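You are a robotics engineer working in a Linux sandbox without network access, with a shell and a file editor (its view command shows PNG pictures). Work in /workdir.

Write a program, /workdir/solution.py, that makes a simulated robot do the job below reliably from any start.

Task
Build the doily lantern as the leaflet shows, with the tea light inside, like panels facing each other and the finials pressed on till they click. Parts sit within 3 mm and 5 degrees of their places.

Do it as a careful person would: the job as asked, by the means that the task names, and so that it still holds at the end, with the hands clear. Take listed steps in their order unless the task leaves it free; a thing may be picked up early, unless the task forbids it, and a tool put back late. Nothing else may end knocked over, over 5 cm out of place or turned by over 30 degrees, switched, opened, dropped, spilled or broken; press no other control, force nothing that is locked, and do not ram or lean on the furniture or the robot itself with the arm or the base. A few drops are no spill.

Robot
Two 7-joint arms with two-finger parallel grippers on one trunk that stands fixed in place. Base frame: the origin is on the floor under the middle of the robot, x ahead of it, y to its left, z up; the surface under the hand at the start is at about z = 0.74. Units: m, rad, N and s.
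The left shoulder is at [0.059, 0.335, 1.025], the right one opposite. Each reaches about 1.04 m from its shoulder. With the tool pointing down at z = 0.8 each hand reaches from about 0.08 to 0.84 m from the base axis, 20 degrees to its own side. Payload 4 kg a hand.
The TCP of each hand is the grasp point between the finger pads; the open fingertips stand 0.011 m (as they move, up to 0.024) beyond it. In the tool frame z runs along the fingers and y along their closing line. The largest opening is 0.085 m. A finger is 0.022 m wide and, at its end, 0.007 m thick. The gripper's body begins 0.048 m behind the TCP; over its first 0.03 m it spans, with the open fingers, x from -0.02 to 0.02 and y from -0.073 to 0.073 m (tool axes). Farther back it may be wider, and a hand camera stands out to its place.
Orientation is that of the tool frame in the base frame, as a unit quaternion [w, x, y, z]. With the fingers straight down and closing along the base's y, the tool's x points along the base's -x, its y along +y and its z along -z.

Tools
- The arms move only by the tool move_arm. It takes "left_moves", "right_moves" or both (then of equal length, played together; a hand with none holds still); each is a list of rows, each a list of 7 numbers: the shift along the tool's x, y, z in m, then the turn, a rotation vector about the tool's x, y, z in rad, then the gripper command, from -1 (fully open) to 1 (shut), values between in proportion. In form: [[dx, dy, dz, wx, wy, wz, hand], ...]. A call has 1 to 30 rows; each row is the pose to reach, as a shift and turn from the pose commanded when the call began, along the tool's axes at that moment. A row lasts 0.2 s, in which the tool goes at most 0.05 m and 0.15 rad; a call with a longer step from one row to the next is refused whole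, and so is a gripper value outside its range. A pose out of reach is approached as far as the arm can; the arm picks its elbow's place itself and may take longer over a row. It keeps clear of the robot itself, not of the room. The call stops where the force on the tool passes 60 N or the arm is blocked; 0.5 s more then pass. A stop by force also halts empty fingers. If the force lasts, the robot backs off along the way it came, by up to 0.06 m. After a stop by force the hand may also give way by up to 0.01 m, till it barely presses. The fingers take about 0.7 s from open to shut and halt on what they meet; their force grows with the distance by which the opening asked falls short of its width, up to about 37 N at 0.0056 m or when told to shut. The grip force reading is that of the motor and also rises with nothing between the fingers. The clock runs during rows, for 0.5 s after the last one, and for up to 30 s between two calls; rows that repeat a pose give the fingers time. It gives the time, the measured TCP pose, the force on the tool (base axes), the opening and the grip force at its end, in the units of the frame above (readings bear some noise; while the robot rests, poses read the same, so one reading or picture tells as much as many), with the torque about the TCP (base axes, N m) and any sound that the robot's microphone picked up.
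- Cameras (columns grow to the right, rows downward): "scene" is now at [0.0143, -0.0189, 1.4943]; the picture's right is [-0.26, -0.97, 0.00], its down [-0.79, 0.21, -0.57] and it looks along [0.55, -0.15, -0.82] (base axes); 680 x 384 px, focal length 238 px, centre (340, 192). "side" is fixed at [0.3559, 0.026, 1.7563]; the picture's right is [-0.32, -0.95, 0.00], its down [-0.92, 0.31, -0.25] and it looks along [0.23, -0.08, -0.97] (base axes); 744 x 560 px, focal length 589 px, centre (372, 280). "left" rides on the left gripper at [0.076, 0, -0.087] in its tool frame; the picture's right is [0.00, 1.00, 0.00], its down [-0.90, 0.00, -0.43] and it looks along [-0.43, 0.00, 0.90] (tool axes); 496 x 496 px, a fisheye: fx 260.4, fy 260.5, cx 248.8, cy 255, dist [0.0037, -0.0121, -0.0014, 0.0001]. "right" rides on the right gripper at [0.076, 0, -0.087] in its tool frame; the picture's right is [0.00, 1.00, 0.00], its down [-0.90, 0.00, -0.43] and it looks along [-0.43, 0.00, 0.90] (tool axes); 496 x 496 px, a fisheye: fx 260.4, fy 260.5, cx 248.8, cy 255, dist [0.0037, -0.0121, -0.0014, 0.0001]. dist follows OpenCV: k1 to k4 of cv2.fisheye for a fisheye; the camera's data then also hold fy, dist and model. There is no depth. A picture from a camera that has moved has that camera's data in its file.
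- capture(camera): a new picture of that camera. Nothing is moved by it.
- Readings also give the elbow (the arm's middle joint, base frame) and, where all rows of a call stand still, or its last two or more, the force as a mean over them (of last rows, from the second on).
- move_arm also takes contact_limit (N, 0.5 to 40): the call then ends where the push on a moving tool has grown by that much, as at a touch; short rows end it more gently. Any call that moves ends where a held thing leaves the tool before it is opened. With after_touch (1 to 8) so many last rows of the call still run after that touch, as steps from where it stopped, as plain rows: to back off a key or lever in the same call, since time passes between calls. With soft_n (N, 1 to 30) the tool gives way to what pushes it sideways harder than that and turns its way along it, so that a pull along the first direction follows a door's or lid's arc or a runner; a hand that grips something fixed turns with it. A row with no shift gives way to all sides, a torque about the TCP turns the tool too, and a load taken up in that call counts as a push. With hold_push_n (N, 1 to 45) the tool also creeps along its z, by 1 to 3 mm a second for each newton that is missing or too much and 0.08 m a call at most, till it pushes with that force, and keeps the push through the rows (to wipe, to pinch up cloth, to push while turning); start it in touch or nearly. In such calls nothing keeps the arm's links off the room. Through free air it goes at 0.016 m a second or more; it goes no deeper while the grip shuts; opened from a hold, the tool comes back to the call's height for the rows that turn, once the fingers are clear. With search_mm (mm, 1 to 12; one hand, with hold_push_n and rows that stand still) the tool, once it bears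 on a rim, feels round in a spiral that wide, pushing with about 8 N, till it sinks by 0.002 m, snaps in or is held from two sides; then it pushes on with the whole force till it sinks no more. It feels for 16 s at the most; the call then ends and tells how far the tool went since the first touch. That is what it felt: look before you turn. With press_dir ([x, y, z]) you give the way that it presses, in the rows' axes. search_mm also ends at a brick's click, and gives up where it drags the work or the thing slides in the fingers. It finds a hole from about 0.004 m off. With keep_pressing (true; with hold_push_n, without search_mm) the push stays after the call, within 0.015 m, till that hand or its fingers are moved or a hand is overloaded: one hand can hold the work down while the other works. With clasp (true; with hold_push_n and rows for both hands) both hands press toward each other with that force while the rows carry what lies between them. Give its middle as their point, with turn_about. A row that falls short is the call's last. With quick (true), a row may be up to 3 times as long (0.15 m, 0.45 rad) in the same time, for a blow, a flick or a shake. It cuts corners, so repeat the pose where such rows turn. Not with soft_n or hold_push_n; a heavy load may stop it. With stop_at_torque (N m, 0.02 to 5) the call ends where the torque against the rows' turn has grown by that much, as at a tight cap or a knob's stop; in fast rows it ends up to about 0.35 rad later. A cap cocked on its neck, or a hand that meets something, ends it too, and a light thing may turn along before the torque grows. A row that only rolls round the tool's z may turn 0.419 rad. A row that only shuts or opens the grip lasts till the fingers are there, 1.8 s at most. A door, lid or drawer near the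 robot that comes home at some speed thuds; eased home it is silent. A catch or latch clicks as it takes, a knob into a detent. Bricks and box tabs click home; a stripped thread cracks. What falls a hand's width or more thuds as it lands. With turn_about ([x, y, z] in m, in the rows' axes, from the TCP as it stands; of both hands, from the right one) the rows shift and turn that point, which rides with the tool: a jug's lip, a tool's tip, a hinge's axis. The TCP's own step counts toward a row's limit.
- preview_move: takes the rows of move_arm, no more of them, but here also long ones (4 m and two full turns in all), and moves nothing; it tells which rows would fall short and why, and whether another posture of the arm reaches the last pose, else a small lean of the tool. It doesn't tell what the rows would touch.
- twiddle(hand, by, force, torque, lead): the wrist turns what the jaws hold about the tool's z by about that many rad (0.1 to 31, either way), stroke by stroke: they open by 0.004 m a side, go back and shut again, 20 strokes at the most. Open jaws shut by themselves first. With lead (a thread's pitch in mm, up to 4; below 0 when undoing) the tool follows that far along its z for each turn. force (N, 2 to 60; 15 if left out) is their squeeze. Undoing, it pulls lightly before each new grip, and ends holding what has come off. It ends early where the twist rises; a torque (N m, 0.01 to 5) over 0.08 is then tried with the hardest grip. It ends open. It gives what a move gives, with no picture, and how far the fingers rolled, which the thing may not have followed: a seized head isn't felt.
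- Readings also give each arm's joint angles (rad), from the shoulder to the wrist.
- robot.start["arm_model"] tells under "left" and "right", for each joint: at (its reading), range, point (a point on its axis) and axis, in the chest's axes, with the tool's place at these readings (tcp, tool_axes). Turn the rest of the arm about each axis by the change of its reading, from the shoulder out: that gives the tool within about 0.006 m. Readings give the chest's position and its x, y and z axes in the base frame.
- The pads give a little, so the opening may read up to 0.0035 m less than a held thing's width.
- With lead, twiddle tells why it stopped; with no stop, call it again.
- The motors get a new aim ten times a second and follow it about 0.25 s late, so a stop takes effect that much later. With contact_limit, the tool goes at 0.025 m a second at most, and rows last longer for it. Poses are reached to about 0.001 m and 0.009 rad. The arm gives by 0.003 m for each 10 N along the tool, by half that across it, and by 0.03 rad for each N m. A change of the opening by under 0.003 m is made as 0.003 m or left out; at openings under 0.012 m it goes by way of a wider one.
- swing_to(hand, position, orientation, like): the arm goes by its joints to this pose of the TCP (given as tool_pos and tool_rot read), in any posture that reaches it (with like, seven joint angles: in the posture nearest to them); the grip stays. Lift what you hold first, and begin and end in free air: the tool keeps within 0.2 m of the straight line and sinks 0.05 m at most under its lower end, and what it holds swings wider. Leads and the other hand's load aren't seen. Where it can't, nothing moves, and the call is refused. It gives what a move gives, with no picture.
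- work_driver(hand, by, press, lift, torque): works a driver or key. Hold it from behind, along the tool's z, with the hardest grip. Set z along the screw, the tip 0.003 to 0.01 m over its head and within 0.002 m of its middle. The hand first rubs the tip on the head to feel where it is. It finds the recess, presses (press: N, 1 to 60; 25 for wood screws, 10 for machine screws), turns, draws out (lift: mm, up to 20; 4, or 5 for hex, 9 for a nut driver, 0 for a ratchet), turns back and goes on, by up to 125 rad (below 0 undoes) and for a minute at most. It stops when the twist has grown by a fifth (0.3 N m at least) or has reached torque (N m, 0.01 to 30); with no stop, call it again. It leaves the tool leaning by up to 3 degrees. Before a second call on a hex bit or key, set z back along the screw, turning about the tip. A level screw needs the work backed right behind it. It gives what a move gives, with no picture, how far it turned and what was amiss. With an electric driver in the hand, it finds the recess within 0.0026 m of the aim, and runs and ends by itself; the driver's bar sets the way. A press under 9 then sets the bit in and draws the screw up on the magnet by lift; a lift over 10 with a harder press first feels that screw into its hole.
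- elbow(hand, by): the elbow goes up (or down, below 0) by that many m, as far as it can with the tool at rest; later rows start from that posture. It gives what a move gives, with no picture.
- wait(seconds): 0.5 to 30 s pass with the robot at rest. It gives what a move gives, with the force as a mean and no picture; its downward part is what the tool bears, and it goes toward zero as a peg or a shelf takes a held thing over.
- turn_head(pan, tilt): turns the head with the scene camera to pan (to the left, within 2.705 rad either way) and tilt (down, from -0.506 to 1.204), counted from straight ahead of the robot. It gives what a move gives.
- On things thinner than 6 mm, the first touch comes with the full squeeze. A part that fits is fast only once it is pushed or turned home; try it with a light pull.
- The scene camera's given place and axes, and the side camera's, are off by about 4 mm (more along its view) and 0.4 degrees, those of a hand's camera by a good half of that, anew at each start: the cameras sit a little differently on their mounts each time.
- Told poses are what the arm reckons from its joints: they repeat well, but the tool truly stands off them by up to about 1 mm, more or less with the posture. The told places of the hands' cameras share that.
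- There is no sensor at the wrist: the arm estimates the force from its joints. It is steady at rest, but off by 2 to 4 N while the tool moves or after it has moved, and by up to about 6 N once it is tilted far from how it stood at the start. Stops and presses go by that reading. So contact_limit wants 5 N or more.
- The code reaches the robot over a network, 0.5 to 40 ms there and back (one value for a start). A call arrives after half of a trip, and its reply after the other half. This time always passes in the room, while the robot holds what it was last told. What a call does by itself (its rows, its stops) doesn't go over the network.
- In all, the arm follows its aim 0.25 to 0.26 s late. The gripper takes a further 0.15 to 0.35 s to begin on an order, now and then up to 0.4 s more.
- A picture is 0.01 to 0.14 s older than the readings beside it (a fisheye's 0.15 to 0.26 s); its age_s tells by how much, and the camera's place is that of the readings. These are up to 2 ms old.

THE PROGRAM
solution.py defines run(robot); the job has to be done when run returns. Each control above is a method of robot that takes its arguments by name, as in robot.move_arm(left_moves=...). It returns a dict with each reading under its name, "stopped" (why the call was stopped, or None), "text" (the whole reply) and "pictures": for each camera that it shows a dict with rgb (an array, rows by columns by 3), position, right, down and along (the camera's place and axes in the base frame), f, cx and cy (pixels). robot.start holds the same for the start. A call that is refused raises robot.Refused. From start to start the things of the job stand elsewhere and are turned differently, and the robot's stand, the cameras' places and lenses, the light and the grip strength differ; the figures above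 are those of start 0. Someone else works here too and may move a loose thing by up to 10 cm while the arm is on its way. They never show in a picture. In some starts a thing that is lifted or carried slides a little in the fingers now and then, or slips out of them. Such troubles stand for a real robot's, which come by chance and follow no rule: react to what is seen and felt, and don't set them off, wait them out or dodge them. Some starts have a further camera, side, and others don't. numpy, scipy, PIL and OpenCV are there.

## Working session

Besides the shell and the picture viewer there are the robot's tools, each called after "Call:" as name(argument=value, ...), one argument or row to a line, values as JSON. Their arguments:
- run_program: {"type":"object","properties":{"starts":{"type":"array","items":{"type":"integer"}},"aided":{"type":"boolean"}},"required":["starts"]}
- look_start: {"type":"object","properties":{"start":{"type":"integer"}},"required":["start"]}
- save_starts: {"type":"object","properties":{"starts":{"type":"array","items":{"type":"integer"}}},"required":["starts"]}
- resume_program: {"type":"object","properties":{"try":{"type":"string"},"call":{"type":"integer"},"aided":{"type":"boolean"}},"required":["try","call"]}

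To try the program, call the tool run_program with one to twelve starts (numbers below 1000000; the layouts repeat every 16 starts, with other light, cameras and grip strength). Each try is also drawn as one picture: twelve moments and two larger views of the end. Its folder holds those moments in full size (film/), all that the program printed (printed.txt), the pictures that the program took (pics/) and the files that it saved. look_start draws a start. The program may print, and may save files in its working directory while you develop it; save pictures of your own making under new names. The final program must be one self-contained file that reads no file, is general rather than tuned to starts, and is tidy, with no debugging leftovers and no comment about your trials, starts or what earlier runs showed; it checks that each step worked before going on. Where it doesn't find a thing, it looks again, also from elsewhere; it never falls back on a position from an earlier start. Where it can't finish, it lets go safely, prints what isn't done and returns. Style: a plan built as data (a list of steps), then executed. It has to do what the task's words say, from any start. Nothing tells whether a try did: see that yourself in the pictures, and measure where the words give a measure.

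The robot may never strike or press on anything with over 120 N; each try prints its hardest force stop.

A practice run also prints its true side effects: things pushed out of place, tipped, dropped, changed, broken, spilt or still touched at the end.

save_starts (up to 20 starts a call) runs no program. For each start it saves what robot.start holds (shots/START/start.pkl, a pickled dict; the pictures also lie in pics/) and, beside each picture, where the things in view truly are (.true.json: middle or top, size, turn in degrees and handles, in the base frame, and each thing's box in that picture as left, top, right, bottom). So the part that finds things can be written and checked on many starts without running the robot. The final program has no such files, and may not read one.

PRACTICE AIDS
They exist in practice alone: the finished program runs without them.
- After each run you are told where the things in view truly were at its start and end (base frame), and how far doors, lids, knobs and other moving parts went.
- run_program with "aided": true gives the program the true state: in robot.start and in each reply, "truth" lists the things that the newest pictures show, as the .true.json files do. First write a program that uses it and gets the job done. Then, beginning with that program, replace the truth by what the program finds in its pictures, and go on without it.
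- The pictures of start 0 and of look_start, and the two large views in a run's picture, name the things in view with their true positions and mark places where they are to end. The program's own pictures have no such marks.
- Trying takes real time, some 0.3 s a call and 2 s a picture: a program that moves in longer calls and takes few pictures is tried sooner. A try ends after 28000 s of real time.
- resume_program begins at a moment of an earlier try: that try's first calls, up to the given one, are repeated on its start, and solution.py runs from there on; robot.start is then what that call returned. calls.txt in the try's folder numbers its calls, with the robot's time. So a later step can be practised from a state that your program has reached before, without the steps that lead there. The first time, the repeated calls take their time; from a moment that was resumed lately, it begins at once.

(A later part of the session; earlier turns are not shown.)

```bash
cd /workdir; ls dev; wc -l dev/p*.py; cat dev/mk.sh; ls runs | tail -20
```

```text
bak
cache.py
dbg.py
e1.py
e2.py
e3.py
e4.py
e5.py
e6.py
eh.py
fake.py
g1.py
g2.py
lg.sh
lib0.py
mk.sh
mont.py
off.py
old_arm.py
old_parts.py
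p0_math.py
p1_shape.py
p1b_parts.py
p2_view.py
p3_arm.py
p4_space.py
p5_find.py
p6_scene.py
p7_grips.py
p8_build.py
p9_plan.py
sv.py
t1.py
t2.py
t3.py
t4.py
t5.py
t6.py
t7.py
trace.py
truth.py
  105 dev/p0_math.py
  133 dev/p1_shape.py
  104 dev/p1b_parts.py
  219 dev/p2_view.py
  209 dev/p3_arm.py
  209 dev/p4_space.py
  136 dev/p5_find.py
  286 dev/p6_scene.py
   72 dev/p7_grips.py
  230 dev/p8_build.py
  188 dev/p9_plan.py
 1891 total
#!/bin/bash
cd /workdir/dev; cat p0_math.py p1_shape.py p1b_parts.py p2_view.py p3_arm.py p4_space.py p5_find.py p6_scene.py p7_grips.py p8_build.py p9_plan.py "$@" trace.py > ../solution.py
008_start0
009_start0
009_start1
010_start0
010_start1
011_start2
012_start0
012_start1
012_start2
012_start3
012_start4
012_start5
013_start10
013_start11
013_start12
013_start13
013_start6
013_start7
013_start8
013_start9
```

```bash
cd /workdir/dev; cat p0_math.py p1_shape.py p1b_parts.py
```

```text
import functools
import itertools

import cv2
import numpy as np
from scipy import ndimage
from scipy.spatial import ConvexHull
from scipy.spatial.transform import Rotation

MM = 0.001
DEG = np.pi / 180
TABLE = 0.74
EX, EY, EZ = np.eye(3)


# ---------------------------------------------------------------- poses (4 x 4 matrices)

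def rotation(vector):
    return Rotation.from_rotvec(vector).as_matrix()


def rotvec(R):
    return Rotation.from_matrix(R[:3, :3]).as_rotvec()


def pose(p=(0, 0, 0), R=None):
    T = np.eye(4)
    T[:3, 3] = p
    if R is not None:
        T[:3, :3] = R[:3, :3]
    return T


def turn(axis, angle):
    return pose(R=rotation(np.asarray(axis, float) * angle))


def spins(count):
    return [turn(EZ, 2 * np.pi * k / count) for k in range(count)]


def flat_pose(x, y, z, yaw=0.0):
    return pose((x, y, z), rotation(EZ * yaw))


def inv(T):
    return pose(-T[:3, :3].T @ T[:3, 3], T[:3, :3].T)


def apply(T, points):
    return np.asarray(points, float) @ T[:3, :3].T + T[:3, 3]


def shifted(T, d):
    return pose(T[:3, 3] + d, T)


def raised(T, h):
    return shifted(T, EZ * h)


def about(point, R):
    """The motion that turns things round a point."""
    return pose(point, R) @ pose(-point)


def levelled(T):
    return flat_pose(*T[:3, 3], heading(T[:, 0]))


def blend(A, B, s):
    w = rotvec(A[:3, :3].T @ B[:3, :3])
    return pose(A[:3, 3] + s * (B[:3, 3] - A[:3, 3]), A[:3, :3] @ rotation(s * w))


def gap(A, B):
    """Distance and angle between two poses."""
    return norm(A[:3, 3] - B[:3, 3]), norm(rotvec(A[:3, :3].T @ B[:3, :3]))


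def norm(v):
    return np.linalg.norm(v, axis=-1)


def unit(v):
    return v / np.maximum(norm(v), 1e-12)[..., None]


def wrap(angle, period=2 * np.pi):
    return (angle + period / 2) % period - period / 2


def heading(v):
    return np.arctan2(v[1], v[0])


def first(option):
    return option[0]


def lean(T):
    """Angle between a pose's z axis and the vertical."""
    return np.arccos(np.clip(T[2, 2], -1, 1))


# ---------------------------------------------------------------- shapes

WHITE, TAN, BROWN, BRASS, DARK, PINK, BLUE, BLACK, WAX, TEAL = range(10)
COLOURS = np.array([(1, 1, 1), (.92, .78, .56), (.52, .35, .28), (.80, .58, .16), (.14, .10, .08),
                    (.88, .52, .62), (.34, .52, .74), (.2, .2, .2), (1.1, 1.1, 1.08), (.25, .6, .62)])
SKIN = 0.03 * MM


class Solid:
    """A convex piece of one material: its planes, and samples along its edges."""

    def __init__(self, corners, material, edged=True, spacing=3 * MM):
        self.corners, self.material = np.asarray(corners, float), material
        hull = ConvexHull(self.corners)
        planes, self.faces = hull.equations, hull.simplices
        self.planes = planes[np.unique(planes.round(7) + 0.0, axis=0, return_index=True)[1]]
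        self.edges = []
        for i, (face, beside) in enumerate(zip(hull.simplices, hull.neighbors)):
            for k, j in enumerate(beside):
                if edged and j > i and planes[i, :3] @ planes[j, :3] < 0.9999:
                    a, b = self.corners[np.delete(face, k)]
                    if norm(b - a) > 0.5 * MM:
                        n = int(np.ceil(norm(b - a) / spacing))
                        self.edges += [(a + (b - a) * (s + .5) / n, unit(b - a), planes[i, :3], planes[j, :3])
                                       for s in range(n)]

    def skin(self, spacing=5 * MM):
        """Points all over the surface."""
        points = [self.corners]
        for a, b, c in self.corners[self.faces]:
            u, v = np.meshgrid(*[np.linspace(0, 1, int(norm(p - a) / spacing) + 2) for p in (b, c)])
            points.append(a + np.outer(u[u + v <= 1], b - a) + np.outer(v[u + v <= 1], c - a))
        return np.vstack(points)


def thinned(points, cell):
    return points[np.unique(np.floor(points / cell), axis=0, return_index=True)[1]]


def box(x, y, z, material, **kw):
    """Each of x, y and z is a half size or a (low, high) pair."""
    spans = [(-s, s) if np.isscalar(s) else s for s in (x, y, z)]
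    return Solid(list(itertools.product(*spans)), material, **kw)


def lathe(profile, material, at=(0, 0), sides=20, **kw):
    """A solid of revolution about z from (radius, height) pairs."""
    angles = np.arange(sides) * 2 * np.pi / sides
    grow = 2 / (1 + np.cos(np.pi / sides))
    return Solid([(at[0] + grow * r * np.cos(a), at[1] + grow * r * np.sin(a), z)
                  for r, z in profile for a in angles], material, **kw)


def dome(radius, z0, height, steps=4):
    return [(radius * np.cos(a), z0 + height * np.sin(a)) for a in np.linspace(0, 1.4, steps + 1)]


class Shape:
    def __init__(self, *solids):
        self.solids = solids
        self.planes = np.vstack([s.planes for s in solids])
        self.first = np.cumsum([0] + [len(s.planes) for s in solids[:-1]])
        self.materials = np.array([s.material for s in solids])
        self.edges = np.array([e for s in solids for e in s.edges]).reshape(-1, 4, 3)
        self.edge_materials = np.array([s.material for s in solids for _ in s.edges], int)
        self.corners = np.vstack([s.corners for s in solids])
        self.middle = (self.corners.min(0) + self.corners.max(0)) / 2
        self.radius = norm(self.corners - self.middle).max()
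        self.boxes = np.array([(s.corners.min(0), s.corners.max(0)) for s in solids])
        self.skin = np.vstack([thinned(self.corners, 3 * MM), thinned(np.vstack([s.skin() for s in solids]), 8 * MM)])

    def cast(self, origin, rays):
        """Depth and material of the first hit of each ray, in the shape's own frame."""
        depth, material = np.full(len(rays), np.inf), np.zeros(len(rays), int)
        near = norm(np.cross(rays, self.middle - origin)) < self.radius
        if near.any():
            slope = rays[near] @ self.planes[:, :3].T
            slope[np.abs(slope) < 1e-12] = 1e-12
            t = -(self.planes[:, :3] @ origin + self.planes[:, 3]) / slope
            enter = np.maximum.reduceat(np.where(slope < 0, t, -np.inf), self.first, axis=1)
            leave = np.minimum.reduceat(np.where(slope > 0, t, np.inf), self.first, axis=1)
            enter[(enter > leave) | (enter < 0)] = np.inf
            depth[near], material[near] = enter.min(1), self.materials[enter.argmin(1)]
        return depth, material


class Body:
    """A shape whose local pose is counted from its parent: another body, a hand, or None for the room."""

    def __init__(self, name, shape, local, parent=None):
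        self.name, self.shape, self.local, self.parent = name, shape, local, parent
        self.seats = []

    @property
    def T(self):
        return self.local if self.parent is None else self.parent.T @ self.local

    @property
    def middle(self):
        return apply(self.T, self.shape.middle)

    @property
    def held(self):
        return self.parent is not None and (not isinstance(self.parent, Body) or self.parent.held)

    def put(self, T, parent=None):
        self.local, self.parent = T if parent is None else inv(parent.T) @ T, parent

    def lineage(self):
        """This body and the bodies that carry it."""
        return [self] + (self.parent.lineage() if isinstance(self.parent, Body) else [])

    def seen_at(self, view):
        return self.local if self.parent is None else self.parent.seen_at(view) @ self.local


def cast(placed, eye, rays):
    """Depth, material and index of the first of the placed shapes (shape, pose) that each ray meets."""
    depth = np.full(len(rays), np.inf)
    material, index = np.full(len(rays), WHITE), np.full(len(rays), -1)
    for i, (shape, T) in enumerate(placed):
        d, m = shape.cast(apply(inv(T), eye), rays @ T[:3, :3])
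        hit = d < depth
        depth[hit], material[hit], index[hit] = d[hit], m[hit], i
    return depth, material, index


def in_sight(placed, eye, points):
    """Which of these points, lying on a surface or in free air, can be seen from the eye."""
    flat = points.reshape(-1, 3)
    return (cast(placed, eye, unit(flat - eye))[0] > norm(flat - eye) - 3 * MM).reshape(points.shape[:-1])


# ---------------------------------------------------------------- the kit

CORNERS = [(-1, -1), (1, -1), (1, 1), (-1, 1)]
PITCH = 0.046
DECK = 0.028
POST_LENGTH, PIN_TOP = 0.130, 0.1493
PANEL_HEIGHT = 0.109
RACK_FLOOR = 0.005
LEAFLET_LEAN = 30 * DEG


def mark(x, y, z, half, material):
    """A square patch on a level face."""
    return box((x - half, x + half), (y - half, y + half), (z, z + SKIN), material)


def block(x, y, height):
    """A dark block whose outline counts only round its top, since its foot merges with its shadow."""
    return box(x, y, (0, height - SKIN), BROWN, edged=False), box(x, y, (height - SKIN, height), BROWN)


def panel_shape(paper):
    return Shape(box(.041, .0016, (0, PANEL_HEIGHT), TAN),
                 *[box(.0307, sorted((s * .0016, s * (.0016 + SKIN))), (.0073, .1012), paper) for s in (1, -1)])


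SHAPES = {
    'base': Shape(*block(.064, .064, DECK),
                  lathe([(.0218 - SKIN, DECK), (.0218 - SKIN, .0354 - SKIN)], BROWN, sides=28, edged=False),
                  lathe([(.0218, .0354 - SKIN), (.0218, .0354)], BRASS, sides=28),
                  lathe([(.0195, .0354), (.0195, .0354 + SKIN)], BROWN, edged=False),
                  *[mark(a * PITCH, b * PITCH, DECK, .0094, DARK) for a, b in CORNERS]),
    'tea light': Shape(lathe([(.019, 0), (.019, .017)], WAX, sides=32),
                       lathe([(.002, .017), (.004, .024), (.0005, .037)], BRASS, sides=10)),
    'post': Shape(box(.009, .009, (0, POST_LENGTH), TAN),
                  lathe([(.004, POST_LENGTH)] + dome(.004, PIN_TOP - .004, .004, 3), TAN, sides=12)),
    'pink panel': panel_shape(PINK),
    'blue panel': panel_shape(BLUE),
    'roof': Shape(box(.064, .064, (0, .007), BROWN),
                  Solid([(a * r, b * r, z) for a, b in CORNERS for r, z in ((.030, .007), (.006, .026))], BROWN),
                  lathe([(.0102, .030), (.0102, .043)], BRASS, edged=False),
                  lathe([(.0102 + SKIN, .043)] + dome(.0102 + SKIN, .0433, .0047), BRASS),
                  *[lathe([(.0046, .007), (.0046, .007 + SKIN)], DARK, at=(a * PITCH, b * PITCH), sides=12)
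                    for a, b in CORNERS]),
    'finial': Shape(lathe([(.0079, 0)] + dome(.0079, .011, .011), BRASS, spacing=2 * MM),
                    lathe([(.0042, -SKIN), (.0042, 0)], DARK, sides=12)),
    'post rack': Shape(*block(.028, .093, .0215)),
    'panel rack': Shape(*block(.045, .0775, .018)),
    'leaflet': Shape(box((-.002, .002), .25, (0, .31), WHITE, edged=False)),
}


# ---------------------------------------------------------------- the gripper's shape

DOWN = pose(R=np.diag([-1., 1., -1.]))
LENS = pose((0.0758, 0, -0.0874), rotation(EY * -25.5 * DEG) @ rotation(EZ * 90 * DEG))
OPEN = 0.085
PAD = 0.011
OPEN_PADS = Shape(*[box(.0106, sorted((s * .0425, s * .0496)), (-.0295, .008), BLACK, spacing=1.5 * MM)
                    for s in (1, -1)])


def tool_axes(azimuth, tilt):
    """The tool pointing down and then tilted toward the azimuth; its camera is on the side behind."""
    return turn(EZ, azimuth) @ turn(EY, -tilt) @ DOWN


def tip_length(width):
    """How far the fingertips stand beyond the TCP at an opening."""
    return 0.0240 - 0.0130 * (max(width - 0.010, 0) / 0.075) ** 2.3


def hand_boxes(width):
    """Boxes that hold the gripper and its camera, as low and high corners in the tool frame."""
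    tip, y = tip_length(width), width / 2
    finger = [((-PAD, y, tip - .038), (PAD, y + .0075, tip)),
              ((-.012, y, tip - .045), (.012, y + .013, tip - .007)),
              ((-.016, y, tip - .045), (.016, y + .022, tip - .028)),
              ((-.020, y, -.060), (.020, y + .033, tip - .038))]
    other = [((lo[0], -hi[1], lo[2]), (hi[0], -lo[1], hi[2])) for lo, hi in finger]
    wide = .064 + .13 * width
    body = [((-.020, -wide, -.095), (.020, wide, -.048)), ((-.030, -.045, -.100), (.030, .045, -.060)),
            ((-.040, -.040, -.135), (.040, .040, -.092)), ((-.058, -.020, -.122), (-.033, .020, -.080)),
            ((.060, -.020, -.120), (.100, .020, -.080)), ((.035, -.020, -.128), (.070, .020, -.104)),
            ((.030, -.048, -.162), (.083, .048, -.133))]
    return np.array(finger + other + body)


@functools.lru_cache(None)
def hand_shape(width):
    """What of the gripper can stand in a camera's way."""
    tip, y = tip_length(width) - 0.001, width / 2
    solids = [box(.02, .0375, (-.08, -.048), BLACK, edged=False), box(.04, .04, (-.30, -.135), BLACK, edged=False)]
    for s in (1, -1):
        solids.append(box(.0105, sorted((s * (y + .0005), s * (y + .006))), (tip - .0375, tip - .004), BLACK,
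                          edged=False))
        for link in (((.008, y + .006, tip - .006), (.008, y + .011, tip - .009), (.014, y + .002, tip - .038),
                      (.014, y + .022, tip - .034)),
                     ((.02, y + .001, tip - .04), (.015, y + .032, tip - .036), (.02, .005, -.08), (.02, .075, -.08),
                      (.02, y + .04, tip - .05))):
            solids.append(Solid([(a * x, s * b, z) for a in (1, -1) for x, b, z in link], BLACK, edged=False))
    return Shape(*solids)
```

```bash
cd /workdir/dev; cat p2_view.py p3_arm.py
```

```text
# ---------------------------------------------------------------- pictures and the fitting of shapes to them

PLAIN_TOP = np.array([(.28, -.57), (.98, .45)])


class Mount:
    """How a camera truly sits, counted from where it is said to sit."""

    def __init__(self):
        self.local = np.eye(4)


class View:
    """One picture, with its camera and the state of both hands."""

    def __init__(self, camera, picture, mount, tools, widths):
        self.camera, self.mount, self.tools, self.widths = camera, mount, tools, widths
        axes = np.column_stack([picture[k] for k in ('right', 'down', 'along')])
        self.told = pose(picture['position'], Rotation.from_matrix(axes).as_matrix())
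        self.local = np.eye(4)
        self.focal = np.array([picture['f'], picture.get('fy', picture['f'])], float)
        self.centre = np.array([picture['cx'], picture['cy']], float)
        self.dist = np.array(picture['dist']) if picture.get('model') == 'fisheye' else None
        self.rgb = np.asarray(picture['rgb'], np.float32)
        self.size = np.array(self.rgb.shape[1::-1])
        self.image = self.rgb / self.white()
        self.linear = self.image ** 2.2
        self.hidden = None

    def white(self):
        """The colour of the table top, the commonest light colour in the picture."""
        pixels = self.rgb[::4, ::4].reshape(-1, 3)
        light = pixels[pixels.min(1) > 0.6 * np.percentile(pixels.min(1), 90)]
        return np.maximum(np.median(light, axis=0), 1) if len(light) else np.ones(3, np.float32)

    def classes(self):
        """The material that each pixel's colour suggests."""
        r, g, b = np.moveaxis(cv2.GaussianBlur(self.image, (0, 0), 0.6) + 0.03, 2, 0)
        u, w, light = np.log(g / r), np.log(b / g), np.maximum(r, b)
        strength, hue = np.hypot(u, w), np.arctan2(w, u) / DEG
        grey = strength < 0.055 + 0.025 / light
        return np.select([grey & (light > 0.55), grey, light < 0.24, (hue > -60) & (hue < 20),
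                          (hue >= 20) & (hue < 100), (hue >= 100) | (hue < -176), (w < -0.45) & (hue > -122),
                          (hue > -133) & (light > 0.42)],
                         [WHITE, BLACK, DARK, TEAL, BLUE, PINK, BRASS, TAN], BROWN).astype(np.uint8)

    def hide(self, bodies):
        """Marks the pixels in which a gripper or one of these bodies stands."""
        pixels = np.moveaxis(np.mgrid[2:self.size[1]:4, 2:self.size[0]:4][::-1], 0, -1)
        index = cast(self.placed(bodies), self.eye, self.rays(pixels.reshape(-1, 2)))[2].reshape(pixels.shape[:2])
        mask = ndimage.binary_dilation(index >= len(bodies), iterations=2) | ndimage.binary_dilation(index >= 0)
        self.hidden = cv2.resize(mask.astype(np.uint8), tuple(map(int, self.size)), interpolation=cv2.INTER_NEAREST) > 0

    @property
    def T(self):
        return self.told @ self.mount.local @ self.local

    @property
    def eye(self):
        return self.T[:3, 3]

    def placed(self, bodies):
        """The shapes and poses of these bodies and of both grippers when the picture was taken."""
        return ([(b.shape, b.seen_at(self)) for b in bodies]
                + [(hand_shape(round(self.widths[name], 3)), T) for name, T in self.tools.items()])

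    def shows(self, bodies, points):
        return in_sight(self.placed(bodies), self.eye, points) & self.inside(self.project(points))

    def bend(self, angle):
        return angle * (1 + sum(k * angle ** (2 * i + 2) for i, k in enumerate(self.dist)))

    def project(self, points):
        c = apply(inv(self.T), points)
        r = np.maximum(norm(c[..., :2]), 1e-9)
        angle = np.minimum(np.arctan2(r, c[..., 2]), 1.45)
        radius = np.tan(angle) if self.dist is None else self.bend(angle)
        return c[..., :2] * (radius / r)[..., None] * self.focal + self.centre

    def rays(self, pixels):
        d = (np.asarray(pixels, float) - self.centre) / self.focal
        radius = np.maximum(norm(d), 1e-9)
        if self.dist is None:
            angle = np.arctan(radius)
        else:
            grid = np.linspace(0, 1.45, 600)
            angle = np.interp(radius, self.bend(grid), grid)
        c = np.concatenate([d * (np.sin(angle) / radius)[..., None], np.cos(angle)[..., None]], -1)
        return c @ self.T[:3, :3].T

    def onto(self, pixels, height):
        """Where the rays of these pixels meet a level plane."""
        rays, origin = self.rays(pixels), self.eye
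        return origin + rays * ((height - origin[2]) / np.minimum(rays[..., 2], -1e-3))[..., None]

    def inside(self, pixels, margin=4):
        ok = np.all((pixels > margin) & (pixels < self.size - 1 - margin), -1)
        return ok if self.dist is None else ok & (norm((pixels - self.centre) / self.focal) < 0.99)

    def sample(self, pixels, image=None):
        image = self.image if image is None else image
        at = [pixels[..., 1], pixels[..., 0]]
        if image.ndim == 2:
            return ndimage.map_coordinates(image, at, order=1, mode='nearest')
        return np.stack([self.sample(pixels, image[..., c]) for c in range(image.shape[2])], -1)


def find_edges(view, body, scene, reach):
    """Looks for the body's outline within reach pixels of where its pose puts it.

    Returns the outline samples that should be visible (in the body's frame), their normals in the
    picture, the pixels at which an edge was found, and a weight that is 0 where there was none.
    """
    T, eye, edges = body.seen_at(view), view.eye, body.shape.edges
    sight = unit(apply(inv(T), eye) - edges[:, 0])
    facing = np.einsum('nij,nj->ni', edges[:, 2:], sight)
    keep = (facing.max(1) > 0) & (facing.min(1) <= 0) & (norm(np.cross(edges[:, 1], sight)) > 0.25)
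    keep &= view.inside(view.project(apply(T, edges[:, 0])), reach + 3)
    edges, inner = edges[keep], body.shape.edge_materials[keep]
    points = apply(T, edges[:, 0])
    pixels = view.project(points)
    tangent = unit(view.project(apply(T, edges[:, 0] + 1e-5 * edges[:, 1])) - pixels)
    normal = tangent[:, ::-1] * (1, -1)
    outward = view.project(apply(T, edges[:, 0] + 1e-5 * (edges[:, 2] + edges[:, 3]))) - pixels
    normal *= np.sign(np.sum(normal * outward, 1))[:, None]
    probes = pixels + normal * np.array([-2.5, -0.4, 0.7, 2.5])[:, None, None]
    hits = cast(view.placed(scene), eye, view.rays(probes.reshape(-1, 2)))
    depth, material, index = [a.reshape(4, -1) for a in hits]
    own = index == scene.index(body)
    keep = own[1] & (material[1] == inner) & (material[2] == material[3])
    keep &= np.all(own | (depth > norm(points - eye) - 2 * MM), 0)
    keep &= np.abs(depth[1] - norm(points - eye)) < 12 * MM
    step = COLOURS[material[2]] - COLOURS[inner]
    ground = view.onto(pixels, TABLE)[:, :2]
    busy = np.where(index[2] < 0, np.any((ground < PLAIN_TOP[0]) | (ground > PLAIN_TOP[1]), 1), material[2] == WHITE)
    keep &= norm(step) > 0.1
    edges, pixels, tangent, normal, step, busy = [a[keep] for a in (edges, pixels, tangent, normal, step, busy)]
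    offsets = np.arange(-reach - 1.5, reach + 1.51, 0.5)
    grid = (pixels[:, None, None] + normal[:, None, None] * offsets[:, None, None]
            + tangent[:, None, None] * np.array([-1.5, -0.5, 0.5, 1.5])[:, None])
    profile = view.sample(grid).mean(2)
    change = profile[:, 3:] - profile[:, :-3]
    slope = np.where(busy[:, None], norm(change), np.einsum('nsc,nc->ns', change, unit(step)))
    pale = (inner == WAX)[keep]
    slope[pale] = 3 * np.abs(slope[pale])
    offsets = offsets[:-3] + 0.75
    mid = slope[:, 1:-1]
    peaks = np.where((mid >= slope[:, :-2]) & (mid >= slope[:, 2:]), mid, 0)
    strength = np.minimum(peaks, 0.6 * norm(step)[:, None] + 0.1 * peaks)
    best = np.argmax(strength * np.exp(-0.5 * (offsets[1:-1] / reach) ** 2), 1)
    rows = np.arange(len(best))
    light = view.sample(grid, view.linear).mean(2)
    rise = light[:, 3:] - light[:, :-3]
    around = np.clip(best[:, None] + np.arange(-1, 4), 0, len(offsets) - 1)
    rise = np.einsum('nsc,nc->ns', rise[rows[:, None], around], unit(rise[rows, best + 1]))
    top = np.argmax(rise[:, 1:-1], 1)
    a, b, c = (rise[rows, top + k] for k in range(3))
    shift = offsets[around[rows, top + 1]] + np.clip(0.25 * (c - a) / np.maximum(2 * b - a - c, 1e-6), -0.3, 0.3)
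    weight = np.clip((peaks[rows, best] - 0.03) / 0.12, 0, 1)
    return edges[:, 0], normal, pixels + normal * shift[:, None], weight


def screw_rows(T, points, gradient):
    """Derivative of residuals by a small shift and turn in the axes of T."""
    return np.hstack([gradient @ T[:3, :3], np.cross(points - T[:3, 3], gradient) @ T[:3, :3]])


def spread(shift, angle):
    """Prior deviations of a pose: mm along and degrees about its own axes."""
    return np.concatenate([np.broadcast_to(shift, 3) * MM, np.broadcast_to(angle, 3) * DEG])


def fit(views, free, scene, anchors=(), reaches=(6, 4, 2.5, 2)):
    """Fits poses to the edges in the views.

    free maps bodies, mounts and views to prior deviations; anchors are bodies whose edges count
    although they stay. Returns for each body how many samples of its outline were found and expected.
    """
    items = list(free)
    slot = {item: slice(6 * i, 6 * i + 6) for i, item in enumerate(items)}
    start = {item: item.local.copy() for item in items}
    prior = 1 / np.concatenate([free[item] for item in items]) ** 2
    bodies = [b for b in items if isinstance(b, Body)] + list(anchors)
    scene = list(scene) + [b for b in bodies if b not in scene]
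    for reach in reaches:
        found = [(v, b) + find_edges(v, b, scene, reach) for v in views for b in bodies]
        found = [f for f in found if len(f[2])]
        for scale in (reach / 2, reach / 3, reach / 4, reach / 4):
            drift = np.concatenate([np.r_[D[:3, 3], rotvec(D)] for D in (inv(start[i]) @ i.local for i in items)])
            H, g = np.diag(prior), prior * drift
            tally = {b: np.zeros(2) for b in bodies}
            for view, body, local, normal, target, weight in found:
                T = body.seen_at(view)
                points = apply(T, local)
                moved = view.project(points + 1e-6 * np.vstack([np.zeros(3), np.eye(3)])[:, None])
                miss = np.sum((moved[0] - target) * normal, 1)
                gradient = np.sum((moved[1:] - moved[0]) * normal, 2).T / 1e-6
                J = np.zeros((len(miss), len(g)))
                for item in set(body.lineage()).intersection(slot):
                    J[:, slot[item]] = screw_rows(item.seen_at(view), points, gradient)
                for item in {view, view.mount}.intersection(slot):
                    J[:, slot[item]] = -screw_rows(view.T, points, gradient)
                w = weight / (1 + (miss / scale) ** 2) ** 2
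                H, g = H + J.T @ (J * w[:, None]), g + J.T @ (w * miss)
                tally[body] += np.sum((weight > 0.1) / (1 + miss ** 4)), len(miss)
            delta = -np.linalg.solve(H, g)
            for item in items:
                d = delta[slot[item]]
                item.local = item.local @ pose(d[:3], rotation(d[3:]))
    return tally


def share(tally, *bodies):
    """The share of the bodies' outlines that a fit has found."""
    found, expected = np.sum([tally[b] for b in bodies], 0)
    return found / max(expected, 8)


# ---------------------------------------------------------------- the arms

SWAYS = [(0, 0, 0), (1, 0, 0), (0, 1, 0), (-1, 0, 0), (0, -1, 0), (1, 1, 0), (-1, -1, 0)]


class Trouble(Exception):
    """A step did not go as planned."""


class Astray(Trouble):
    """A thing is not where it was thought to be."""

    def __init__(self, body, why):
        super().__init__(f'the {body.name} {why}')
        self.body = body


def rotations(axis, angles):
    return Rotation.from_rotvec(np.outer(angles, axis)).as_matrix()


def zyz(R):
    return np.column_stack([np.arctan2(R[:, 1, 2], R[:, 0, 2]), np.arccos(np.clip(R[:, 2, 2], -1, 1)),
                            np.arctan2(R[:, 2, 1], -R[:, 2, 0])])


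class Kinematics:
    """Forward and inverse kinematics of one arm, good enough to choose among its postures."""

    SWIVELS = np.arange(-60, 61, 7.5) * DEG

    def __init__(self, model, chest):
        self.rest, self.range = np.array(model['at']), np.array(model['range'])
        self.points = apply(chest, model['point'])
        self.axes = unit(np.array(model['axis']) @ chest[:3, :3].T)
        self.tool = chest @ pose(model['tcp'], Rotation.from_matrix(np.array(model['tool_axes']).T).as_matrix())
        joints, axes, tool = [a[0] for a in self.forward(np.zeros((1, 7)))]
        self.signs = np.sign([axes[i, 1 if i % 2 else 2] for i in range(7)])
        self.upright = tool[:3, :3]
        self.shoulder = np.r_[joints[0, :2], joints[1, 2]]
        self.upper, self.fore, self.wrist = np.diff(np.r_[joints[1::2, 2], tool[2, 3]])

    def within(self, q):
        return np.clip(q, self.range[:, 0] + .1, self.range[:, 1] - .1)

    def forward(self, q):
        """Joint points, joint axes and tool poses for rows of joint angles."""
        T = np.tile(np.eye(4), (len(q), 1, 1))
        joints, axes = [], []
        for point, axis, angles in zip(self.points, self.axes, (q - self.rest).T):
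            joints.append(T[:, :3, :3] @ point + T[:, :3, 3])
            axes.append(T[:, :3, :3] @ axis)
            step = np.tile(np.eye(4), (len(q), 1, 1))
            step[:, :3, :3] = rotations(axis, angles)
            step[:, :3, 3] = point - step[:, :3, :3] @ point
            T = T @ step
        return np.stack(joints, 1), np.stack(axes, 1), T @ self.tool

    def inverse(self, T):
        """For each swivel of the elbow: joint angles, elbow, wrist and the least room left to a limit."""
        wrist = T[:3, 3] - self.wrist * T[:3, 2]
        span, along = norm(wrist - self.shoulder), unit(wrist - self.shoulder)
        bend = np.arccos(np.clip((span ** 2 - self.upper ** 2 - self.fore ** 2) / (2 * self.upper * self.fore),
                                 -1, 0.9999))
        rise = np.arctan2(self.fore * np.sin(bend), self.upper + self.fore * np.cos(bend))
        up = unit(EZ - along[2] * along)
        out = np.outer(np.cos(self.SWIVELS), up) + np.outer(np.sin(self.SWIVELS), np.cross(up, along))
        z, y = np.cos(rise) * along + np.sin(rise) * out, np.cross(out, along)
        upper = np.stack([np.cross(y, z), y, z], -1)
        hand = np.swapaxes(upper @ rotation(EY * bend), 1, 2) @ T[:3, :3] @ self.upright.T
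        shoulder = zyz(upper)
        back = np.abs(shoulder[:, 0]) + np.abs(shoulder[:, 2]) > np.pi
        shoulder[back] = wrap(shoulder[back] * (1, -1, 1) + (np.pi, 0, np.pi))
        q = np.column_stack([shoulder, np.full(len(z), bend), zyz(hand)]) * self.signs
        room = np.minimum(q - self.range[:, 0], self.range[:, 1] - q)
        room[:, 3] = np.minimum(room[:, 3], bend - 0.35)
        room = np.minimum(room.min(1), np.abs(q[:, [1, 5]]).min(1) - 0.05)
        return q, self.shoulder + self.upper * z, wrist, room


class Hand:
    """One arm's readings and its basic moves. T is the measured pose of the tool and aim the commanded one."""

    def __init__(self, rig, name, model, chest):
        self.rig, self.name, self.side = rig, name, 1 if name == 'left' else -1
        self.kinematics = Kinematics(model, chest)
        self.mount, self.command, self.aim = Mount(), -1.0, None
        self.load, self.grip, self.held_width = None, None, 0.0

    def read(self, reply):
        w, x, y, z = reply[self.name + '_tool_rot']
        self.T = pose(reply[self.name + '_tool_pos'], Rotation.from_quat([x, y, z, w]).as_matrix())
        self.q = np.array(reply[self.name + '_joint angles'])
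        self.elbow = np.array(reply[self.name + '_elbow'])
        self.force = np.array(reply[self.name + '_ft_force'])
        self.width = reply[self.name + '_width']
        if self.aim is None:
            self.aim = self.T

    def seen_at(self, view):
        return view.tools[self.name]

    def play(self, path, **options):
        """One call of move_arm through these poses."""
        steps = [inv(self.aim) @ T for T in path]
        rows = [[*map(float, D[:3, 3]), *map(float, rotvec(D)), self.command] for D in steps]
        reply = self.rig.call('move_arm', **{self.name + '_moves': rows}, **options)
        if 'hold_push_n' in options:
            self.aim = self.T
        elif reply['stopped']:
            line = [blend(A, B, s) for A, B in zip([self.aim] + path, path) for s in np.linspace(0, 1, 21)]
            self.aim = min(line, key=lambda T: norm(T[:3, 3] - self.T[:3, 3]))
        else:
            self.aim = path[-1]
        self.check_load()
        return reply

    def move(self, *poses, step=0.03, **options):
        """Goes straight through the poses; returns why it was stopped, or None."""
        path, last = [], self.aim
        for T in poses:
            distance, angle = gap(last, T)
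            n = max(1, int(np.ceil(max(distance / step, angle / min(0.13, 4 * step)))))
            path += [blend(last, T, (k + 1) / n) for k in range(n)]
            last = T
        for first in range(0, len(path), 30):
            stopped = self.play(path[first:first + 30], **options)['stopped']
            if stopped:
                return stopped

    def settle(self, T, point):
        """Goes to a pose. As the joints move in steps, it tries slight leans until a carried point is on the spot."""
        misses = [np.zeros(3)]
        for sway in SWAYS:
            self.move(shifted(about(point, turn(sway, 0.25 * DEG)) @ T, -np.mean(misses, 0)))
            miss = apply(self.T @ inv(T), point) - point
            misses.append(miss + np.mean(misses, 0))
            if norm(miss[:2]) < 0.35 * MM:
                break
        log('    settle', len(misses) - 1, (miss * 1000).round(1))

    def stay(self, n=1, **options):
        return self.play([self.aim] * n, **options)

    def open_to(self, width):
        self.command = float(np.clip(1 - 2 * width / OPEN, -1, 1))
        self.stay()

    def rise(self, height):
        """Goes straight up by as much of the height as the arm can."""
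        for h in np.linspace(height, 0, 4, endpoint=False):
            if self.kinematics.inverse(raised(self.aim, h))[3].max() > 0:
                return self.move(raised(self.aim, h), step=.01, contact_limit=10)

    def swing(self, T, q):
        """Goes by the joints to a pose, in the posture nearest to q; returns why it was stopped, or None."""
        x, y, z, w = map(float, Rotation.from_matrix(T[:3, :3]).as_quat())
        stopped = self.rig.call('swing_to', hand=self.name, position=[float(v) for v in T[:3, 3]],
                                orientation=[w, x, y, z], like=[float(v) for v in q])['stopped']
        self.aim = self.T if stopped else T
        self.check_load()
        return stopped

    def check_load(self):
        body = self.load
        if body and self.width < max(self.held_width - 0.004, 0.0012):
            self.load = None
            body.put(body.T)
            raise Astray(body, 'slipped out of the fingers')


class Rig:
    """The robot: both hands and the cameras."""

    def __init__(self, robot):
        self.robot, self.clicks, start = robot, 0, robot.start
        chest = pose(start['chest position'], np.array(start['chest axes']).T)
        self.hands = {n: Hand(self, n, start['arm_model'][n], chest) for n in ('left', 'right')}
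        self.left, self.right = self.hands['left'], self.hands['right']
        self.left.other, self.right.other = self.right, self.left
        self.take(start)

    def take(self, reply):
        for hand in self.hands.values():
            hand.read(reply)

    def call(self, control, **arguments):
        reply = getattr(self.robot, control)(**arguments)
        self.take(reply)
        self.clicks += any(line.startswith('heard') and ('snap' in line or 'click' in line)
                           for line in reply['text'].splitlines())
        return reply

    def look(self, *cameras):
        """One view from each of the cameras."""
        tools = {n: h.T for n, h in self.hands.items()}
        widths = {n: h.width for n, h in self.hands.items()}
        views = []
        for camera in cameras:
            picture = self.robot.capture(camera=camera)['pictures'][camera]
            view = View(camera, picture, self.hands[camera].mount if camera in tools else Mount(), tools, widths)
            if camera in tools:
                hand = self.hands[camera]
                tools[camera] = hand.T = pose(hand.T[:3, 3], view.told @ inv(LENS))
                view.told = hand.T @ LENS
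            views.append(view)
        return views
```

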